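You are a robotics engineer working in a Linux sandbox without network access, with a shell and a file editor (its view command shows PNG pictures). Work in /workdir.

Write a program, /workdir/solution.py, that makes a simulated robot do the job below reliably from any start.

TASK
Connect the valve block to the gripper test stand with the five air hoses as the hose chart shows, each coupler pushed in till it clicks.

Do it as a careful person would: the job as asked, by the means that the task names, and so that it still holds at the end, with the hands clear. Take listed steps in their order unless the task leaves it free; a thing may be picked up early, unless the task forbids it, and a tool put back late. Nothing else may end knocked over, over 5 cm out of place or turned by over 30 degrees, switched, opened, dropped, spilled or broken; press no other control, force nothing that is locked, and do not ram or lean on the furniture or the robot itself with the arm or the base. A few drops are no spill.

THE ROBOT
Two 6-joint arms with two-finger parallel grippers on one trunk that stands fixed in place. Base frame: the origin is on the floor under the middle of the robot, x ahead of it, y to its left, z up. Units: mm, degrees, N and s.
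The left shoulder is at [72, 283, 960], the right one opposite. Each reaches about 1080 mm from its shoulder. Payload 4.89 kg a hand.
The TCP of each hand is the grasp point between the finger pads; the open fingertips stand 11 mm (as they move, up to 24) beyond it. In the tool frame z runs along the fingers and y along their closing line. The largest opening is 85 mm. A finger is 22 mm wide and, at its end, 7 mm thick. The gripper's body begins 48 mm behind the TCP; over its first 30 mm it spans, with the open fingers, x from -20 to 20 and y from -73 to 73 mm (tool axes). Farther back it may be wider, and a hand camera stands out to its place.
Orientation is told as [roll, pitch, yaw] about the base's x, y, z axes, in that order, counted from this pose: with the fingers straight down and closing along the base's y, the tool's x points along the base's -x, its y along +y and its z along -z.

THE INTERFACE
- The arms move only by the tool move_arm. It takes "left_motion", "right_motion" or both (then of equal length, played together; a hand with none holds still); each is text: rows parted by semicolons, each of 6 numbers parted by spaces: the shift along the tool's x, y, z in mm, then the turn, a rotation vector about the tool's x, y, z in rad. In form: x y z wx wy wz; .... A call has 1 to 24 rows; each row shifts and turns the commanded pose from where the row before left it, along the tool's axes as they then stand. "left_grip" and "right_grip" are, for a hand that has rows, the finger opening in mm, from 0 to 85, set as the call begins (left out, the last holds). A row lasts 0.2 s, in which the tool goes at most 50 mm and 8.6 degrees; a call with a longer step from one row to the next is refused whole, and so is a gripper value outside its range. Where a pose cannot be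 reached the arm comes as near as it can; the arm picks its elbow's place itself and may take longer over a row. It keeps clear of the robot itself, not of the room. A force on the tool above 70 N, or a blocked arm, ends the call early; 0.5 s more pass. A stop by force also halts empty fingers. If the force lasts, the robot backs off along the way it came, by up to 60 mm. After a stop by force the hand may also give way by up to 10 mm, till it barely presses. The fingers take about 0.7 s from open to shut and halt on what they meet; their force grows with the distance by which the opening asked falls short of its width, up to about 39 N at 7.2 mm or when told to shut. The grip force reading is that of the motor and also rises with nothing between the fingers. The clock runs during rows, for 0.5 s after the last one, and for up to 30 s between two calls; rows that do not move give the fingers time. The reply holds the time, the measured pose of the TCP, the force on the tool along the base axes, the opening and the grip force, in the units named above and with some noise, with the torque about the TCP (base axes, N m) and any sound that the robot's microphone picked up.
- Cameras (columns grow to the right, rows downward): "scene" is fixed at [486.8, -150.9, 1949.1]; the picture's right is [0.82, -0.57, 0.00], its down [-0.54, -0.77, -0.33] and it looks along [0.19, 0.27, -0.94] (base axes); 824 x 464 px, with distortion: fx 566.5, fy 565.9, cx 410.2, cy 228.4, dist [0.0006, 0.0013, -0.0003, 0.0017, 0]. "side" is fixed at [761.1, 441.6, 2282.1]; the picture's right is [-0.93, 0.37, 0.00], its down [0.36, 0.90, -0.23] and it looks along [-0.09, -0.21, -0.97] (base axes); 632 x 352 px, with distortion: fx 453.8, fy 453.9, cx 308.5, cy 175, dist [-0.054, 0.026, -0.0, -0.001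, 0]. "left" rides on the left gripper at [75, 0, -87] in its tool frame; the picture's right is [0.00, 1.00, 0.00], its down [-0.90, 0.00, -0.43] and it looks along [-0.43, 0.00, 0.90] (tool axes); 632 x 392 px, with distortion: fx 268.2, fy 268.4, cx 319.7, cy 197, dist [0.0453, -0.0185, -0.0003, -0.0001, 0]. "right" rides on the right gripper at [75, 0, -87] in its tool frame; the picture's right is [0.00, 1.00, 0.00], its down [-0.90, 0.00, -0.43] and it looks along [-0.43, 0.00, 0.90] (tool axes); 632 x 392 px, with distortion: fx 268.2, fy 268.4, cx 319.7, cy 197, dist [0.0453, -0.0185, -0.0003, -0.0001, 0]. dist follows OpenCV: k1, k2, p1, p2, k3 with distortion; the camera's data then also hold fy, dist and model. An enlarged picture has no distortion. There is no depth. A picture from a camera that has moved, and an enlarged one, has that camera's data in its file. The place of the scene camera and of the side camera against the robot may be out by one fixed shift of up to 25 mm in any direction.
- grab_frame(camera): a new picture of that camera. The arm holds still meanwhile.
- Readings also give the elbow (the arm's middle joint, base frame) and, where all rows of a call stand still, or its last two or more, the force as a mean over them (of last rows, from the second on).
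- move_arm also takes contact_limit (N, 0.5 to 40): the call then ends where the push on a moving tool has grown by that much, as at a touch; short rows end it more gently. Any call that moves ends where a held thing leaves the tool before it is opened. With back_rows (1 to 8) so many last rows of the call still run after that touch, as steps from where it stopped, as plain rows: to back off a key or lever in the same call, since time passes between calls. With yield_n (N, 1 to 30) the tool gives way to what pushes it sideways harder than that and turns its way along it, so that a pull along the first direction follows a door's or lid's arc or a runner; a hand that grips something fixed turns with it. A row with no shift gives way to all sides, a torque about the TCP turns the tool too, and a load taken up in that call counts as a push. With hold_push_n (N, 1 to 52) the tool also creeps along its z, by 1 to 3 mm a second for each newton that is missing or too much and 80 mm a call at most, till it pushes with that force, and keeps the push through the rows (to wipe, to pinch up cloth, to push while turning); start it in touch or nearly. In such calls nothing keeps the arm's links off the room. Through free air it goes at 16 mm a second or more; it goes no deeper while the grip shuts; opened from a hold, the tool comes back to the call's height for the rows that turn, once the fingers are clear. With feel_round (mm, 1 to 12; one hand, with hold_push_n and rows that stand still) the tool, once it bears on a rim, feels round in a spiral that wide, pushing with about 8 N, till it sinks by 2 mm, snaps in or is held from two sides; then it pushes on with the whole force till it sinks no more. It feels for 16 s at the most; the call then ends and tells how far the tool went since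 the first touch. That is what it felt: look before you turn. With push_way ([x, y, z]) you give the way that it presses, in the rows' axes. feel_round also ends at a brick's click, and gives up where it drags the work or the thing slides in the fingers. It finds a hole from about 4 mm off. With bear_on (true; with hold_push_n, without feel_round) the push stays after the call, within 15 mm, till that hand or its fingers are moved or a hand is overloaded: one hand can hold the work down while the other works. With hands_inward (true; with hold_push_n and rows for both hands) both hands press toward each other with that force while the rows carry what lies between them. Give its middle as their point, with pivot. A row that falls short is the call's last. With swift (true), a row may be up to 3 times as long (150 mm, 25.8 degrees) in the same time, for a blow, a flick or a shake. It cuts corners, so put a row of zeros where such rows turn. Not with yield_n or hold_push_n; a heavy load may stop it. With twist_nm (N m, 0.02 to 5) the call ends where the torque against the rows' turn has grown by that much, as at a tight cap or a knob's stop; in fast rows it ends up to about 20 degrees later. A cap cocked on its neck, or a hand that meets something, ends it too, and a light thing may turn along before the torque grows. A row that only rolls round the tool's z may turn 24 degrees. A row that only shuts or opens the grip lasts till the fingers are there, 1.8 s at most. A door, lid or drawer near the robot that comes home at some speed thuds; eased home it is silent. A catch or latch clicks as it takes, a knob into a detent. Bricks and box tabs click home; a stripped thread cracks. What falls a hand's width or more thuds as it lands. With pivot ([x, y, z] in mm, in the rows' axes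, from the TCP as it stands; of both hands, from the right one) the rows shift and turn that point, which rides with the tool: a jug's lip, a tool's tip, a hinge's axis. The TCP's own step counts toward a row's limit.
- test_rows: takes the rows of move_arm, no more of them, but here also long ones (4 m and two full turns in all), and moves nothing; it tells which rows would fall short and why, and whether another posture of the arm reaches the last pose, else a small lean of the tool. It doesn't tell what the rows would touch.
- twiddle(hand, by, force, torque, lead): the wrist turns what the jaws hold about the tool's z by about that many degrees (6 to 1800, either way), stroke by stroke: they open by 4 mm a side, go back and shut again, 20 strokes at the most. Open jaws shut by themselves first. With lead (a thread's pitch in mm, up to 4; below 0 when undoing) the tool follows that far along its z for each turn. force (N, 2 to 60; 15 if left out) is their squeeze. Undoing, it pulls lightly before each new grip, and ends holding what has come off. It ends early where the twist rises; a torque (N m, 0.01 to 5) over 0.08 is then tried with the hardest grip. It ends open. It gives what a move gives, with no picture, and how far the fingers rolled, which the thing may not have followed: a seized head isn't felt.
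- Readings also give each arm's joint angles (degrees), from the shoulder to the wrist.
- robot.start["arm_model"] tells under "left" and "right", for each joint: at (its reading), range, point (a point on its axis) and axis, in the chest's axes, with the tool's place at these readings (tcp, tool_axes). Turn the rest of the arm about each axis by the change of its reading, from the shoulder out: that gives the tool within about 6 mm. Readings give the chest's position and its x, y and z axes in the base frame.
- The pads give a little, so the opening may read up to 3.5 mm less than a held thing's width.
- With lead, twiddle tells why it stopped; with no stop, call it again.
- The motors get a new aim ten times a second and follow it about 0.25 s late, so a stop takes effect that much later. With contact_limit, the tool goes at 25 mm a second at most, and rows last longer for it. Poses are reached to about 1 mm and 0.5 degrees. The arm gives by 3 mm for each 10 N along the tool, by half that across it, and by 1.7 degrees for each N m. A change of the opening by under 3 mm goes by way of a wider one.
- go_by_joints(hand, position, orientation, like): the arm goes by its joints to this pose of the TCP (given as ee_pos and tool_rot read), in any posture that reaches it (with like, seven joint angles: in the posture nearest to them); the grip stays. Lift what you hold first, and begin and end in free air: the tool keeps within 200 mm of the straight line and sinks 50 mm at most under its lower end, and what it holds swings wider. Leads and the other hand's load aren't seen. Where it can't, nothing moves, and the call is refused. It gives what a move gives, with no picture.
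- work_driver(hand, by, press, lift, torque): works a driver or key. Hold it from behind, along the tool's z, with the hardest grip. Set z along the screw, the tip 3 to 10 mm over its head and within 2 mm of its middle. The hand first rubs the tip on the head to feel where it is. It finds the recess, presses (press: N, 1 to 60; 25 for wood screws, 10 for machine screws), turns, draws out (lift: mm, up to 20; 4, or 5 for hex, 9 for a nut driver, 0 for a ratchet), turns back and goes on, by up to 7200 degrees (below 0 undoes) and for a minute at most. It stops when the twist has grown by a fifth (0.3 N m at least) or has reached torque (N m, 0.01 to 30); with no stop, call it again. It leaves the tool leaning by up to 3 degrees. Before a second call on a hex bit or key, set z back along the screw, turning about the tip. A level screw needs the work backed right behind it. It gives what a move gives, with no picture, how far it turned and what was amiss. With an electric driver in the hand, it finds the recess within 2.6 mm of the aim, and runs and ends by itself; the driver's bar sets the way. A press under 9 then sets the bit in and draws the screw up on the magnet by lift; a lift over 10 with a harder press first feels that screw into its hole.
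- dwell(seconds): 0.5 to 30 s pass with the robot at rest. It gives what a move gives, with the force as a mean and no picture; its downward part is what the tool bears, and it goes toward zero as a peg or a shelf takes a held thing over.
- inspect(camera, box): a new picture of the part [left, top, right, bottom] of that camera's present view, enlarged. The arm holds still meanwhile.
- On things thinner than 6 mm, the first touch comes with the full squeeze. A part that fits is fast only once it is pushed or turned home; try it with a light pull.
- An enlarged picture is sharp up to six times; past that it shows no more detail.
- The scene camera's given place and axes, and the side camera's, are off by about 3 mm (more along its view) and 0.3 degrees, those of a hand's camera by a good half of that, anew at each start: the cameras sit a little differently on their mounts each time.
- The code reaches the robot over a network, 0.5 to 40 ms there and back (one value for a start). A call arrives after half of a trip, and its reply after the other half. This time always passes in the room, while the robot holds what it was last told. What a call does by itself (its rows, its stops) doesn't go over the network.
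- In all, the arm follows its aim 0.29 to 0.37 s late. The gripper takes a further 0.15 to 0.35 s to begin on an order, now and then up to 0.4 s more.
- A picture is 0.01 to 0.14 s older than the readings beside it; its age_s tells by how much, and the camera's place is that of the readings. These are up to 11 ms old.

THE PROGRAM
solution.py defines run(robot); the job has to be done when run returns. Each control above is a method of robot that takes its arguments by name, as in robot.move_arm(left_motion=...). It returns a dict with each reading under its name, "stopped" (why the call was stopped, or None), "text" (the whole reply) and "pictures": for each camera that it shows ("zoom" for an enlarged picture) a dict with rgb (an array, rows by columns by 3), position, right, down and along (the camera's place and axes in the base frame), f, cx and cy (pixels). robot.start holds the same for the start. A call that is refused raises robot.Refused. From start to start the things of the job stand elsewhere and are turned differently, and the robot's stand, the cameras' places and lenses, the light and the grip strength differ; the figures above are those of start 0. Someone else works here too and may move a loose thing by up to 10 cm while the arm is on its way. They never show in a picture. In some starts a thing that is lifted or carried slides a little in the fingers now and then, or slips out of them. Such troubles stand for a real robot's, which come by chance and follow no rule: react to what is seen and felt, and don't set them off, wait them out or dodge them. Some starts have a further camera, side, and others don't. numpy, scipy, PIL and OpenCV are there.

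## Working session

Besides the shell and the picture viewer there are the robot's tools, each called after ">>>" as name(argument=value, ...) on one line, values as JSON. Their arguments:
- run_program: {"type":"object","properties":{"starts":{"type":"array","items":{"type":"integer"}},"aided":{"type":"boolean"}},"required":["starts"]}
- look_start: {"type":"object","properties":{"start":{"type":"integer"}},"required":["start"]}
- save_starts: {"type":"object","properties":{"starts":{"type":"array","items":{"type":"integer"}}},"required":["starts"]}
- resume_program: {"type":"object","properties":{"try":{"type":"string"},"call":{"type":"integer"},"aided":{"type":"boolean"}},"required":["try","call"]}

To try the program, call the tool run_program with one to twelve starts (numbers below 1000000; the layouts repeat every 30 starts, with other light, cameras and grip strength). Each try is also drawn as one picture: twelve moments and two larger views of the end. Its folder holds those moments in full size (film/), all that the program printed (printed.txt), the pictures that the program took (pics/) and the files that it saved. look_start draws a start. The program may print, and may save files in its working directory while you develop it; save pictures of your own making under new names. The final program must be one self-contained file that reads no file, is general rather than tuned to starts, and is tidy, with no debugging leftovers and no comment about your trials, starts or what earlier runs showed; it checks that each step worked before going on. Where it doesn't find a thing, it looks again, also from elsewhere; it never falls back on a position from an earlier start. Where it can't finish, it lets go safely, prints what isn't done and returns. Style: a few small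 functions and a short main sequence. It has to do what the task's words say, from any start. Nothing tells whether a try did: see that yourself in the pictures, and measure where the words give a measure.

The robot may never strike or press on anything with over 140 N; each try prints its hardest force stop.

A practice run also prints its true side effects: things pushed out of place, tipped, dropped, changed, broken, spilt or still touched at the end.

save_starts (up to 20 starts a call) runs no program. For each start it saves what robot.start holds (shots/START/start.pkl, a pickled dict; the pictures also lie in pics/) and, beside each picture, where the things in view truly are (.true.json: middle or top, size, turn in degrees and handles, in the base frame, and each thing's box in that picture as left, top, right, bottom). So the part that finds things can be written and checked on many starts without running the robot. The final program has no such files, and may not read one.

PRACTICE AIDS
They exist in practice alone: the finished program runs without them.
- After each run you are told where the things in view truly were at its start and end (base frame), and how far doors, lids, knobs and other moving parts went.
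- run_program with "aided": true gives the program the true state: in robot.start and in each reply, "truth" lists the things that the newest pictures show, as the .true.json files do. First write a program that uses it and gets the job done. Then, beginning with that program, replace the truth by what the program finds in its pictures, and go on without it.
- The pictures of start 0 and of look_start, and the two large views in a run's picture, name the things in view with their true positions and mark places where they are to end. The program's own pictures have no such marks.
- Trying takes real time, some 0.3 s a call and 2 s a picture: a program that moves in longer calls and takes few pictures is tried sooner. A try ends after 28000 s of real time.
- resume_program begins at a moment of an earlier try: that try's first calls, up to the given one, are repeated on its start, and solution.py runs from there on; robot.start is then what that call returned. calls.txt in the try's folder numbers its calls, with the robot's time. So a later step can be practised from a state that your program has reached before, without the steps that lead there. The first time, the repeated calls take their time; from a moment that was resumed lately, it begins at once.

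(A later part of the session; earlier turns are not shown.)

```bash
cd /workdir; ls runs | tail -15; ls runs/036_start494; for d in runs/036_start*; do echo "== $d"; cat $d/printed.txt | tail -8; wc -l $d/calls.txt; grep -ciE "left the tool|slip|thud|pop" $d/calls.txt; done
```

```text
035_start439
035_start440
035_start442
036_start444
036_start445
036_start446
036_start447
036_start448
036_start449
036_start459
036_start461
036_start464
036_start471
036_start472
036_start494
calls.txt
film
film.png
pics
printed.txt
solution.py
== runs/036_start444
All five hoses are connected as the chart shows.
399 runs/036_start444/calls.txt
0
== runs/036_start445
All five hoses are connected as the chart shows.
399 runs/036_start445/calls.txt
0
== runs/036_start446
All five hoses are connected as the chart shows.
375 runs/036_start446/calls.txt
0
== runs/036_start447
All five hoses are connected as the chart shows.
392 runs/036_start447/calls.txt
0
== runs/036_start448
All five hoses are connected as the chart shows.
435 runs/036_start448/calls.txt
0
== runs/036_start449
All five hoses are connected as the chart shows.
442 runs/036_start449/calls.txt
0
== runs/036_start459
All five hoses are connected as the chart shows.
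391 runs/036_start459/calls.txt
0
== runs/036_start461
All five hoses are connected as the chart shows.
386 runs/036_start461/calls.txt
0
== runs/036_start464
All five hoses are connected as the chart shows.
393 runs/036_start464/calls.txt
0
== runs/036_start471
All five hoses are connected as the chart shows.
335 runs/036_start471/calls.txt
0
== runs/036_start472
All five hoses are connected as the chart shows.
441 runs/036_start472/calls.txt
0
== runs/036_start494
All five hoses are connected as the chart shows.
482 runs/036_start494/calls.txt
0
```

```bash
cd /workdir; head -20 runs/036_start494/calls.txt | cut -c1-250; md5sum solution.py; grep -nE "open\(|imwrite|pickle|truth|\.save\(|np\.load" solution.py; wc -l solution.py
```

```text
1 2.9 s move_arm
2 5.2 s move_arm
3 5.2 s grab_frame
4 7.9 s move_arm
5 7.9 s inspect
6 10.4 s move_arm
7 10.4 s inspect
8 13.3 s move_arm
9 13.3 s inspect
10 15.9 s move_arm
11 15.9 s inspect
12 18.4 s move_arm
13 18.4 s inspect
14 21.0 s move_arm
15 21.0 s inspect
16 23.9 s move_arm
17 23.9 s inspect
18 26.4 s move_arm
19 26.4 s inspect
20 29.5 s move_arm
0c0f00bb3067ff39fcd44342407c4e9b  solution.py
1485 solution.py
```

View /workdir/runs/036_start494/film.png

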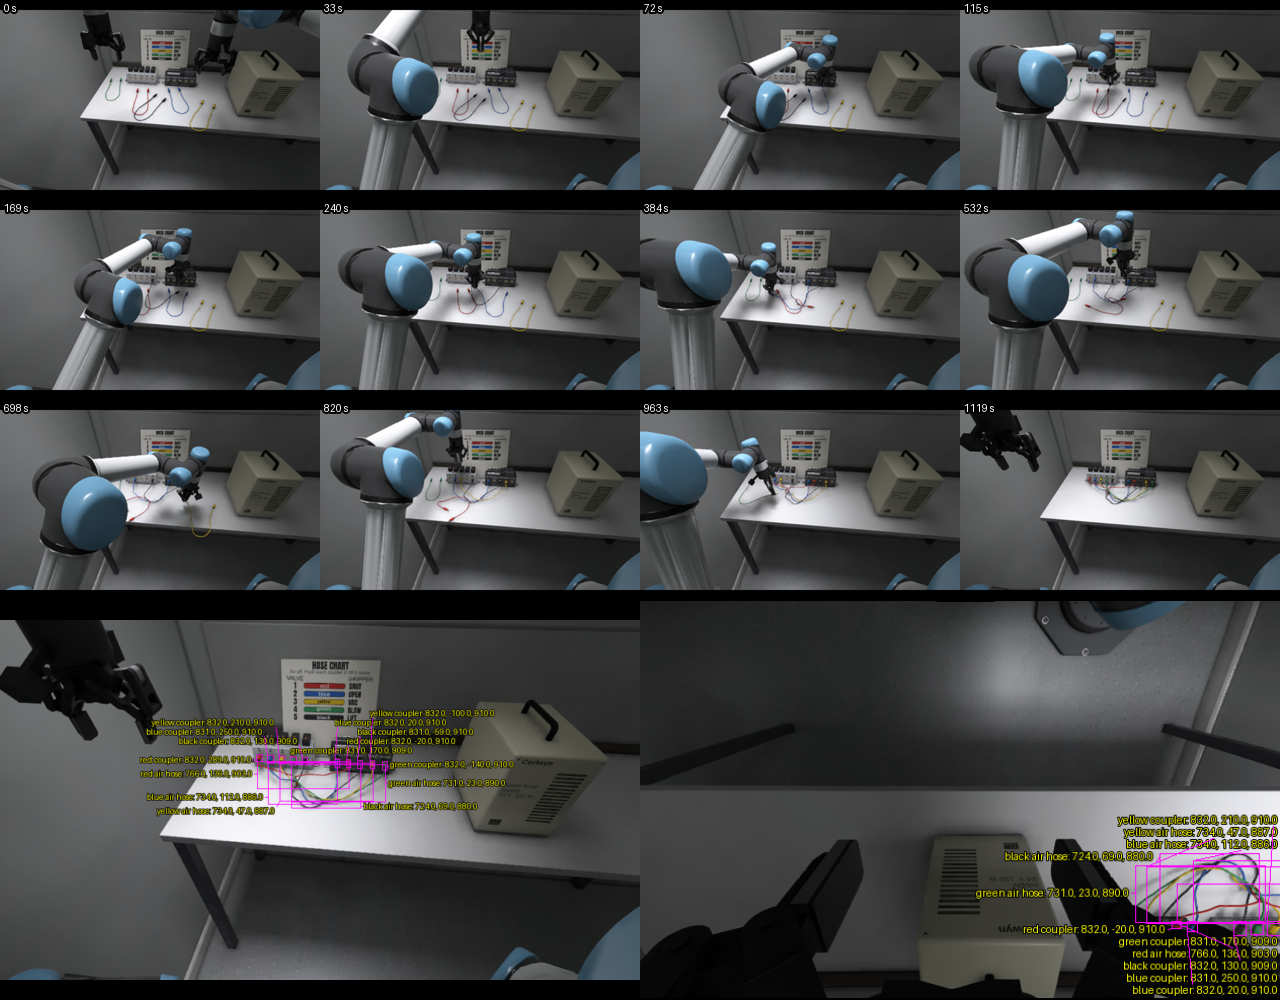

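```bash
cd /workdir; cmp solution.py runs/036_start494/solution.py && echo same; sed -n 1,520p solution.py
```

```text
same
"""Connects the valve block to the gripper test stand with five air hoses.

Lengths are in mm, angles in degrees, places in the robot's base frame.  All
looking is done with the hand cameras.
"""
import collections
import contextlib
import copy
import itertools
from dataclasses import dataclass, replace
from functools import partial

import cv2
import numpy as np
from PIL import Image, ImageDraw, ImageFont
from scipy import ndimage, optimize, spatial
from scipy.spatial.transform import Rotation

AHEAD, LEFT, UP = np.eye(3)
# The hoses' colours, as shares of the brightness of a white surface next to them.
SHADES = {"red": (0.82, 0.3, 0.29), "yellow": (1.0, 0.86, 0.33), "green": (0.33, 0.65, 0.43),
          "blue": (0.31, 0.47, 0.77), "black": (0.29, 0.29, 0.29)}
COLOURS = tuple(SHADES)
VALVE, STAND = 0, 1
BLOCK_NAMES = {VALVE: "valve block", STAND: "test stand"}
LABELS = {VALVE: ("1", "2", "3", "4", "5"), STAND: ("OPEN", "SHUT", "LIFT", "VAC", "BLOW")}

PORT_PITCH, PORT_HEIGHT = 40.0, 50.0
# A coupler along its axis, counted from the middle of its hexagonal body.
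PIN_TIP, COLLAR_FRONT, BODY_HALF, RELIEF_END = 26.0, 16.0, 12.0, -20.0
AXIS_HEIGHT, HOSE_RADIUS, HOSE_LENGTH = 6.0, 2.0, 440.0


class Trouble(Exception):
    """A step did not work out."""


def unit(v):
    return v / np.linalg.norm(v, axis=-1, keepdims=True)


def heading(yaw):
    angle = np.radians(yaw)
    return np.stack([np.cos(angle), np.sin(angle), 0 * angle], -1)


def bearing(v):
    return np.degrees(np.arctan2(v[..., 1], v[..., 0]))


def wrap(angle):
    return (angle + 180.0) % 360.0 - 180.0


def frame(yaw=0.0, pitch=0.0, roll=0.0):
    """Axes of a thing that heads along yaw, is rolled about that way and has its nose up by pitch."""
    angles = np.stack(np.broadcast_arrays(yaw, roll, np.negative(pitch)), -1)
    return Rotation.from_euler("ZXY", angles, degrees=True).as_matrix()


def tool(yaw=0.0, pitch=0.0, roll=0.0):
    """Tool axes: fingers down, their tips swung by pitch toward the heading."""
    return frame(yaw, pitch, roll) * [-1.0, 1.0, -1.0]


def pose_at(place, offset=(0, 0, 0), yaw=0.0, pitch=0.0, roll=0.0):
    """The pose (x, y, z, yaw, pitch, roll) that brings the tool's point offset to place."""
    return np.r_[place - tool(yaw, pitch, roll) @ offset, yaw, pitch, roll]


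def shifted(pose, by):
    return pose + np.r_[by, 0, 0, 0]


def track(poses, pace=45.0, turn=8.0):
    """The way through poses in even steps of at most pace and turn."""
    steps = [poses[0]]
    for a, b in zip(poses, poses[1:]):
        count = max(np.linalg.norm((b - a)[:3]) / pace, np.abs(b - a)[3:].sum() / turn)
        steps.extend(np.linspace(a, b, int(count) + 2)[1:])
    return np.array(steps)


@dataclass
class Box:
    """An upright box: bounds low and high in a frame at origin that is turned by yaw."""
    origin: np.ndarray
    yaw: float
    low: tuple
    high: tuple

    def corners(self):
        return self.origin + np.array(list(itertools.product(*zip(self.low, self.high)))) @ frame(self.yaw).T

    def distance(self, points):
        local = (points - self.origin) @ frame(self.yaw)
        out = np.maximum(np.array(self.low) - local, local - np.array(self.high))
        return np.linalg.norm(np.maximum(out, 0), axis=-1) + np.minimum(out.max(-1), 0)


class View:
    """A white-balanced picture with the geometry of its camera."""

    def __init__(self, picture):
        rgb = picture["rgb"].astype(np.float32)
        grey = rgb.mean(2)
        bright = rgb[(grey >= np.median(grey)) & (rgb.max(2) < 254)]
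        cast = np.median(bright / (bright.mean(1, keepdims=True) + 1), axis=0) if len(bright) else np.ones(3)
        self.rgb = (rgb / cast).astype(np.float32)
        self.position = np.array(picture["position"], float)
        self.axes = np.array([picture["right"], picture["down"], picture["along"]], float)
        self.focal = np.array([picture["f"], picture.get("fy", picture["f"])])
        self.centre = np.array([picture["cx"], picture["cy"]])
        self.dist = np.array(picture.get("dist", np.zeros(5)), float)
        self.hidden = np.zeros(grey.shape, np.uint8)

    def remounted(self, error):
        """This view with the camera shifted and turned by error, both in its own axes."""
        view = copy.copy(self)
        view.position = self.position + error[:3] @ self.axes
        view.axes = Rotation.from_rotvec(error[3:], degrees=True).as_matrix() @ self.axes
        return view

    def project(self, points):
        local = (np.asarray(points, float) - self.position) @ self.axes.T
        x, y = (local[..., i] / np.maximum(local[..., 2], 1.0) for i in (0, 1))
        k1, k2, p1, p2, k3 = self.dist
        r2 = np.minimum(x * x + y * y, 3.0)
        gain = 1 + r2 * (k1 + r2 * (k2 + r2 * k3))
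        u = x * gain + 2 * p1 * x * y + p2 * (r2 + 2 * x * x)
        v = y * gain + 2 * p2 * x * y + p1 * (r2 + 2 * y * y)
        return np.stack([u, v], -1) * self.focal + self.centre

    def rays(self, pixels):
        flat = (np.asarray(pixels, float).reshape(-1, 1, 2) - self.centre) / self.focal
        flat = cv2.undistortPoints(flat, np.eye(3), self.dist).reshape(-1, 2)
        return unit(np.c_[flat, np.ones(len(flat))] @ self.axes)

    def hide(self, corners, margin=2):
        """Marks the pixels that a convex thing covers."""
        hull = cv2.convexHull(np.clip(self.project(corners), -5000, 5000).round().astype(np.int32))
        cv2.fillConvexPoly(self.hidden, hull, 1)
        cv2.polylines(self.hidden, [hull], True, 1, 2 * margin)

    def sample(self, points, image=None, outside=0):
        """The picture's (or image's) values at a two-dimensional array of places."""
        uv = self.project(points).astype(np.float32)
        return cv2.remap(self.rgb if image is None else image, uv[..., 0], uv[..., 1],
                         cv2.INTER_LINEAR, borderValue=outside)

    def sees(self, points):
        return self.sample(points, 255 * self.hidden, 255) == 0


def grid(origin, row_way, rows, column_way, columns):
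    """Places origin + row * row_way + column * column_way."""
    return origin + np.multiply.outer(rows, row_way)[:, None] + np.multiply.outer(columns, column_way)[None]


def peaks(score, size, floor):
    """Row and column of the local maxima above floor, the highest first."""
    found = np.argwhere((score == ndimage.maximum_filter(score, size)) & (score > floor))
    return found[np.argsort(-score[tuple(found.T)])]


def brassiness(rgb):
    return np.minimum(0.85 * rgb[..., 0], rgb[..., 1]) - rgb[..., 2]


# ---------------------------------------------------------------- the arms

FINGERTIP, PAD_HALF = 24.0, 11.0
MOST_ROWS = 20  # keeps a call under half a turn, so that the wrist's whole turns can be counted from its readings
CAMERA, CAMERA_WAY = np.array([75.0, 0, -87]), np.array([-0.43, 0, 0.9])
WRIST_BACK, WRIST_LINK, WRIST_SIDE, UPPER_ARM, FOREARM = 242.0, 100.0, 134.0, 425.0, 392.0
# Balls (x, y, z, radius) in tool axes that cover the nearly shut gripper, its camera and the flange.
HAND = np.array([(x, side * y, z, r) for side in (-1, 1) for y, z, r, half in
                 [(16, 20, 4, 7), (20, 12, 7, 4), (20, 0, 7, 4), (22, -14, 10, 8), (34, -30, 12, 8),
                  (45, -46, 12, 8), (54, -62, 12, 8), (40, -80, 16, 6)] for x in (-half, half)]
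                + [(0, 0, z, 42) for z in (-115, -150, -195, -WRIST_BACK)] + [(75, 0, -92, 28), (-40, 0, -115, 25)])


class Arm:
    """One arm: its moves, its readings and the room that it takes up."""

    def __init__(self, robot, name):
        self.robot, self.name, self.side = robot, name, 1 if name == "left" else -1
        self.base = np.add(robot.start["chest position"], robot.start["arm_model"][name]["point"][0])
        self.home = np.r_[self.base + (290, -100, 320), 0, 0, 0]
        self.pose, self.mount, self.heard = self.home, np.zeros(6), set()
        self.read(robot.start)
        self.aim = self.pose

    def read(self, reply):
        turn = Rotation.from_euler("xyz", reply[f"{self.name}_tool_rot"], degrees=True)
        yaw, roll, dip = turn.as_euler("ZXY", degrees=True)
        self.pose = np.r_[reply[f"{self.name}_ee_pos"], self.pose[3] + wrap(yaw - self.pose[3]), -dip, roll]
        self.width, self.force = reply[f"{self.name}_gripper_width"], np.array(reply[f"{self.name}_ft_force"])

    def place_of(self, offset):
        return self.pose[:3] + np.asarray(offset) @ tool(*self.pose[3:]).T

    def call(self, control, **arguments):
        try:
            reply = getattr(self.robot, control)(**arguments)
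        except self.robot.Refused as reason:
            raise Trouble(f"the robot refused: {reason}") from reason
        self.heard |= {sound for sound in ("snap", "pop") if sound in reply["text"].partition("heard:")[2]}
        return reply

    def play(self, rows, grip=None, **options):
        """One call; tells whether it was cut short."""
        if grip is not None:
            options[f"{self.name}_grip"] = grip
        options[f"{self.name}_motion"] = ";".join(" ".join(f"{v:.5f}" for v in row) for row in rows)
        reply = self.call("move_arm", **options)
        self.read(reply)
        cut_short = bool(reply["stopped"]) or "now the measured one" in reply["text"]
        if cut_short:
            self.aim = self.pose
        return cut_short

    def move(self, *poses, pace=45.0, rest=1, **options):
        """Moves through poses; tells whether it was stopped on the way.

        The next move starts from the measured place but from the turn that was asked for,
        because correcting the wrist's small errors only makes new ones.
        """
        steps = track([self.aim, *poses], pace)
        axes = tool(*steps[:, 3:].T)
        shifts = np.einsum("nij,ni->nj", axes[:-1], np.diff(steps[:, :3], axis=0))
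        turns = Rotation.from_matrix(axes[:-1].transpose(0, 2, 1) @ axes[1:]).as_rotvec()
        rows = np.r_[np.c_[shifts, turns], np.zeros((rest, 6))]
        if any(self.play(part, **options) for part in np.array_split(rows, (len(rows) - 1) // MOST_ROWS + 1)):
            return True
        turned_as_asked = np.abs(self.pose - steps[-1])[3:].max() < 1
        self.aim = np.r_[self.pose[:3], (steps[-1] if turned_as_asked else self.pose)[3:]]
        return False

    def go(self, *poses, **options):
        """A move through free air that has to arrive."""
        if self.move(*poses, **options) or np.linalg.norm((self.pose - poses[-1])[:3]) > 25:
            raise Trouble(f"the {self.name} hand did not arrive")

    def bring(self, offset, place, tolerance):
        """Shifts the hand through free air till its point offset is at place."""
        for _ in range(4):
            miss = place - self.place_of(offset)
            if np.abs(miss).max() > tolerance:
                self.go(shifted(self.aim, miss), pace=20)

    def grip(self, opening):
        self.play(np.zeros((1, 6)), grip=opening)

    def look(self, box=None):
        """A picture from this hand, or an enlarged part of it, with the fingers marked as hidden."""
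        if box is None:
            view = View(self.call("grab_frame", camera=self.name)["pictures"][self.name])
        else:
            view = View(self.call("inspect", camera=self.name, box=list(box))["pictures"]["zoom"])
        view = view.remounted(self.mount)
        gap, tip = self.width / 2 - 2, np.interp(self.width, (0, 40, 85), (25, 23, 12))
        pad, links = [(12, gap + 12, tip), (12, gap + 20, tip - 38)], [(18, gap + 28, tip - 36), (22, 76, -52)]
        for side, part in itertools.product((-1, 1), (pad, links)):
            view.hide(self.place_of([(x, side * y, z) for half, outer, z in part
                                     for x in (-half, half) for y in (gap, outer)]))
        return view

    def clearance(self, poses, boxes):
        """For each pose the least gap between the arm and the boxes, or the limits of its reach."""
        axes = tool(*poses[:, 3:].T)
        wrist = poses[:, :3] - WRIST_BACK * axes[..., 2]
        out = wrist - self.base
        swing = bearing(out) + self.side * np.degrees(np.arcsin(WRIST_SIDE / np.hypot(*out[:, :2].T).clip(140)))
        outward = self.side * heading(swing + 90)
        inner = wrist - WRIST_LINK * self.side * unit(np.cross(axes[..., 2], outward))
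        outer = inner + WRIST_SIDE * outward
        span = np.linalg.norm(outer - self.base, axis=1, keepdims=True)
        line = (outer - self.base) / span
        along = (span ** 2 + UPPER_ARM ** 2 - FOREARM ** 2) / (2 * span)
        rise = np.sqrt(np.maximum(UPPER_ARM ** 2 - along ** 2, 0))
        elbow = self.base + along * line + rise * self.side * np.cross(line, outward)
        links = [(inner + wrist) / 2, inner, (inner + outer) / 2, outer + 22 * outward,
                 *np.linspace(outer, elbow, 8)]
        balls = np.concatenate([poses[:, None, :3] + HAND[:, :3] @ axes.transpose(0, 2, 1), np.stack(links, 1)], 1)
        radii = np.r_[HAND[:, 3], [44] * len(links)]
        spare = np.minimum(UPPER_ARM + FOREARM - 10 - span[:, 0], 2 * (172 - np.abs(poses[:, 3] - swing)))
        return np.min([(box.distance(balls) - radii).min(1) for box in boxes] + [spare.clip(-5)], axis=0)

    def least_gap(self, poses, boxes):
        return self.clearance(track(poses, pace=15), boxes).min()

    def nearest(self, pose, boxes):
        """The pose, drawn back toward the robot as far as it takes to be free and well within reach."""
        poses = np.array([shifted(pose, back * np.array([-1, 0, -0.3])) for back in range(0, 150, 5)])
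        return poses[np.minimum(self.clearance(poses, boxes), 10).argmax()]

    def travel(self, goal, boxes, **options):
        """Goes to goal by the first free way through the air: straight, or drawn back on the way."""
        back = [np.r_[self.home[0] + 100, pose[1], self.home[2] - 70, pose[3:]] for pose in (self.aim, goal)]
        ways = [[goal], [back[0], goal], [back[1], goal], [*back, goal], [self.home, goal]]
        enough = min(self.clearance(np.array([self.aim, goal]), boxes).min() - 2, 15)
        gaps = [min(self.least_gap([self.aim, *way], boxes), enough) for way in ways]
        if max(gaps) < min(enough, 0) - 3:
            raise Trouble(f"the {self.name} hand has no free way")
        self.go(*ways[np.argmax(gaps)], **options)


# ---------------------------------------------------------------- the two blocks

MOUNT_PLAY = np.array([10.0, 10.0, 13.0, 0.8, 0.8, 0.8])


@dataclass
class Block:
    """A row of five ports: the middle one's place, and the heading into the ports."""
    middle: np.ndarray
    yaw: float

    @property
    def left(self):
        return heading(self.yaw + 90)

    def port(self, index):
        """Ports count from 0 at the left."""
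        return self.middle + np.multiply.outer((2 - np.asarray(index)) * PORT_PITCH, self.left)

    def boxes(self):
        """The body, what is mounted on top of it, and its feet."""
        return [Box(self.middle, self.yaw, (0, -104, -PORT_HEIGHT), (78, 104, 34)),
                Box(self.middle, self.yaw, (6, -95, 34), (75, 95, 72)),
                Box(self.middle, self.yaw, (18, -130, -PORT_HEIGHT), (52, 130, 8 - PORT_HEIGHT))]


def fit_block(block, sightings):
    """The block whose ports best match sightings: (view, port index, pixel)."""
    def misses(q):
        trial = Block(q[:3], q[3])
        return np.concatenate([view.project(trial.port(i)) - pixel for view, i, pixel in sightings])

    fit = optimize.least_squares(misses, [*block.middle, block.yaw], loss="soft_l1", f_scale=0.5)
    return Block(fit.x[:3], fit.x[3])


def fit_mount(blocks, sightings):
    """A hand camera's mounting error and the blocks, fitted together to each block's sightings."""
    def unpack(q):
        return q[:6], [Block(part[:3], part[3]) for part in q[6:].reshape(-1, 4)]

    def misses(q):
        error, trial = unpack(q)
        return np.concatenate([error / MOUNT_PLAY] + [view.remounted(error).project(block.port(i)) - pixel
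                                                      for block, seen in zip(trial, sightings)
                                                      for view, i, pixel in seen])

    start = np.r_[np.zeros(6), np.ravel([[*block.middle, block.yaw] for block in blocks])]
    return unpack(optimize.least_squares(misses, start, loss="soft_l1", f_scale=0.5).x)


def find_rows(view, size):
    """Level rows of five evenly spaced brass spots of about that size in pixels."""
    brass = np.maximum(brassiness(view.rgb), 0) / np.median(view.rgb)
    blob = cv2.GaussianBlur(brass, (0, 0), size / 2) - cv2.GaussianBlur(brass, (0, 0), size)
    spots = peaks(blob, 2 * size - 1, 0.008)[:60, ::-1].astype(float)
    if len(spots) < 5:
        return
    rays = view.rays(spots)
    below = -rays[:, 2] > 0.1
    spots, level = spots[below], rays[below] / -rays[below, 2:]
    for a, b in itertools.permutations(level, 2):
        yaw, drop = bearing(a - b) - 90, 4 * PORT_PITCH / np.linalg.norm(a - b)
        if abs(yaw) < 25 and 80 < drop < 400:
            block = Block(view.position + drop * (a + b) / 2, yaw)
            gaps = np.linalg.norm(view.project(block.port(range(5)))[:, None] - spots, axis=2)
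            if gaps.min(1).max() < size / 2:
                yield fit_block(block, [(view, i, spots[j]) for i, j in enumerate(gaps.argmin(1))])


def find_blocks(view):
    """The valve block and the stand: two rows of brass rings side by side, or None."""
    rows = [row for size in (6, 9, 13) for row in find_rows(view, size) if len(sight_rings(view, row)) > 3]
    pairs = [(a, b) for a, b in itertools.permutations(rows, 2)
             if abs(a.middle[2] - b.middle[2]) < 15 and 200 < a.middle[1] - b.middle[1] < 400]
    return min(pairs, key=lambda pair: abs(pair[0].middle[2] - pair[1].middle[2]), default=None)


def sight_rings(view, block, step=0.25, reach=8.0):
    """Sightings of the block's free ports, each found by matching a ring on the face."""
    span = np.arange(-12, 12.01, step)
    ring = cv2.GaussianBlur((abs(np.hypot(*np.meshgrid(span, span)) - 5.9) < 2.8).astype(np.float32), (0, 0), 2)
    wide, sightings = np.arange(-12 - reach, 12.01 + reach, step), []
    for i in range(5):
        places = grid(block.port(i), UP, wide, block.left, wide)
        match = cv2.matchTemplate(brassiness(view.sample(places)), ring, cv2.TM_CCOEFF_NORMED)
        top = np.maximum(match - match.max() + 0.03, 0)
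        up, left = np.array(ndimage.center_of_mass(top)) * step - reach
        place = block.port(i) + up * UP + left * block.left
        if match.max() > 0.6 and view.sees(grid(place, UP, span[::8], block.left, span[::8])).all():
            sightings.append((view, i, view.project(place)))
    return sightings


# ---------------------------------------------------------------- the table and what lies on it

LAMP_BOX, LAMP_HANDLE, WALL_GAP, HEADROOM = (200.0, 268.0), (60.0, 315.0), 90.0, 560.0
DISC = cv2.getStructuringElement(cv2.MORPH_ELLIPSE, (23, 23))


@dataclass
class Bench:
    """The table's height, the limits of its free top, and the fixed things round it."""
    height: float
    front: float
    back: float
    right: float
    left: float
    boxes: list

    def margin(self, places):
        """How far places lie inside the limits."""
        x, y = places[..., 0], places[..., 1]
        return np.minimum(np.minimum(x - self.front, self.back - x), np.minimum(y - self.right, self.left - y))


def first_drop(profile, least=0.18):
    """The index at which a profile of log brightness first drops sharply, else its length."""
    drop = profile[:-8] - profile[8:]
    found = np.flatnonzero((drop > least) & (drop == ndimage.maximum_filter(drop, 7)))
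    return found[0] + 4 if len(found) else len(profile)


def find_bench(view, valve, stand):
    """Follows the bright table top outward from the blocks, to its edges and to the lamp box."""
    foot = (valve.middle + stand.middle) / 2 - PORT_HEIGHT * UP
    places = grid(foot, -AHEAD, np.arange(450.0), LEFT, np.arange(-600.0, 601))
    plain = cv2.morphologyEx(view.sample(places)[..., 2], cv2.MORPH_CLOSE, np.ones((19, 19)))
    light = np.log(cv2.GaussianBlur(plain, (0, 0), 1.5) + 5)
    across = np.median(light[20:220], axis=0)
    left, right = first_drop(across[850:]) + 250, first_drop(across[350::-1]) + 250
    depth = first_drop(np.median(light[200:, 450:750], axis=1)) + 200
    boxes = [Box(foot, 0, (-depth, -right - LAMP_BOX[0], 0), (150, -right, LAMP_BOX[1])),
             Box(foot, 0, (-depth, -right - LAMP_BOX[0], 0), (150, -right - LAMP_HANDLE[0], LAMP_HANDLE[1])),
             Box(foot, 0, (-1000, left + WALL_GAP, 0), (1000, 2000, 2000)),
             Box(foot, 0, (135, -2000, 0), (1000, 2000, 2000)),
             Box(foot, 0, (-70, -2000, HEADROOM), (1000, -115, 2000))]
    return Bench(foot[2], foot[0] - depth, foot[0] + 120, foot[1] - right, foot[1] + left, boxes)


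def relative_shades(rgb, seen):
    """The colours as shares of those of the bare table round about; white where nothing is seen."""
    dimmest = cv2.GaussianBlur(rgb.min(2), (0, 0), 1) * seen
    bare = seen & (dimmest > 0.85 * cv2.morphologyEx(dimmest, cv2.MORPH_CLOSE, DISC))
    weight = bare.astype(np.float32)
    table = cv2.GaussianBlur(rgb * weight[..., None], (0, 0), 6) + 1e-4 * np.median(rgb[seen], axis=0)
    shades = rgb * (cv2.GaussianBlur(weight, (0, 0), 6) + 1e-4)[..., None] / table
    return np.where(seen[..., None], np.minimum(shades, 1.15), 1).astype(np.float32)


def name_colours(shades):
    """For each shade the index of the hose colour that it is most like."""
    def tint(rgb):
        return rgb - rgb.mean(-1, keepdims=True)

    match = tint(shades) @ unit(tint(np.array(list(SHADES.values()))[:-1])).T
    return np.where(match.max(-1) > 0.02 + 0.11 * shades.mean(-1), match.argmax(-1), COLOURS.index("black"))


class Map:
    """What lies at a height over the table, between the corners low and high, from above at a pixel a mm."""

    def __init__(self, views, bench, low, high, height=AXIS_HEIGHT):
        self.origin = np.array([low[0], low[1], bench.height + height])
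        self.places = grid(self.origin, AHEAD, np.arange(high[0] - low[0]), LEFT, np.arange(high[1] - low[1]))
        self.shades = np.ones(self.places.shape, np.float32)
        self.seen = np.zeros(self.places.shape[:2], bool)
        for view in views:
            seen = view.sees(self.places) & (bench.margin(self.places) > 6)
            if seen.any():
                fresh = seen & ~self.seen
                self.shades[fresh] = relative_shades(view.sample(self.places), seen)[fresh]
                self.seen |= seen
        smooth = cv2.GaussianBlur(self.shades, (0, 0), 0.7)
        names = name_colours(smooth)
        palest = np.where(names == COLOURS.index("black"), 0.72, 0.82)
        cover = np.clip((palest - smooth.min(2)) / 0.25, 0, 1).astype(np.float32)
        self.layers = {colour: cover * (names == i) for i, colour in enumerate(COLOURS)}

    def at(self, image, places):
        """The image's values at a two-dimensional array of places."""
        index = (places - self.origin).astype(np.float32)
        return cv2.remap(image, index[..., 1], index[..., 0], cv2.INTER_LINEAR, borderMode=cv2.BORDER_REPLICATE)

    def patch(self, image, place, yaw, along, across):
        """The image round place, its rows running along the heading yaw."""
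        return self.at(image, grid(place, heading(yaw), along, heading(yaw + 90), across))

    def fit_coupler(self, colour, place, yaws, reach, front=32):
        """The likeness, middle and heading of the coupler that, up to front, best matches within reach of place.

        On a coloured coupler tint counts for more than darkness, or a black hose next to it would draw the match.
        """
        along, across = np.arange(-32.0 - reach, front + 1 + reach), np.arange(-11.0 - reach, 12 + reach)
        mix = np.float32(np.eye(3) - 0.2 * (colour != "black"))
        model, fits = coupler_picture(colour)[:33 + front] @ mix, []
        for yaw in yaws:
            patch = self.patch(self.shades, place, yaw, along, across) @ mix
            match = cv2.matchTemplate(patch, model, cv2.TM_CCOEFF_NORMED)
            ahead, aside = np.array(np.unravel_index(match.argmax(), match.shape)) - reach
            fits.append((match.max(), place + ahead * heading(yaw) + aside * heading(yaw + 90), yaw))
        return max(fits, key=lambda fit: fit[0])

    def couplers(self, colour):
        """Middle and heading of the couplers of a colour, the surest first."""
        bulk, fits = cv2.GaussianBlur(self.layers[colour], (0, 0), 4), []
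        for row, column in peaks(bulk, 15, 0.55)[:8]:
            _, place, yaw = self.fit_coupler(colour, self.places[row, column], range(-180, 180, 10), 9)
            fits.append(self.fit_coupler(colour, place, yaw + np.arange(-8, 9), 2))
        found, solid = [], self.layers[colour] * (1 - self.shades.min(2))
        for likeness, place, yaw in sorted(fits, key=lambda fit: -fit[0]):
            body = self.patch(solid, place, yaw, np.arange(-9.0, 10), np.arange(-4.0, 5))
```

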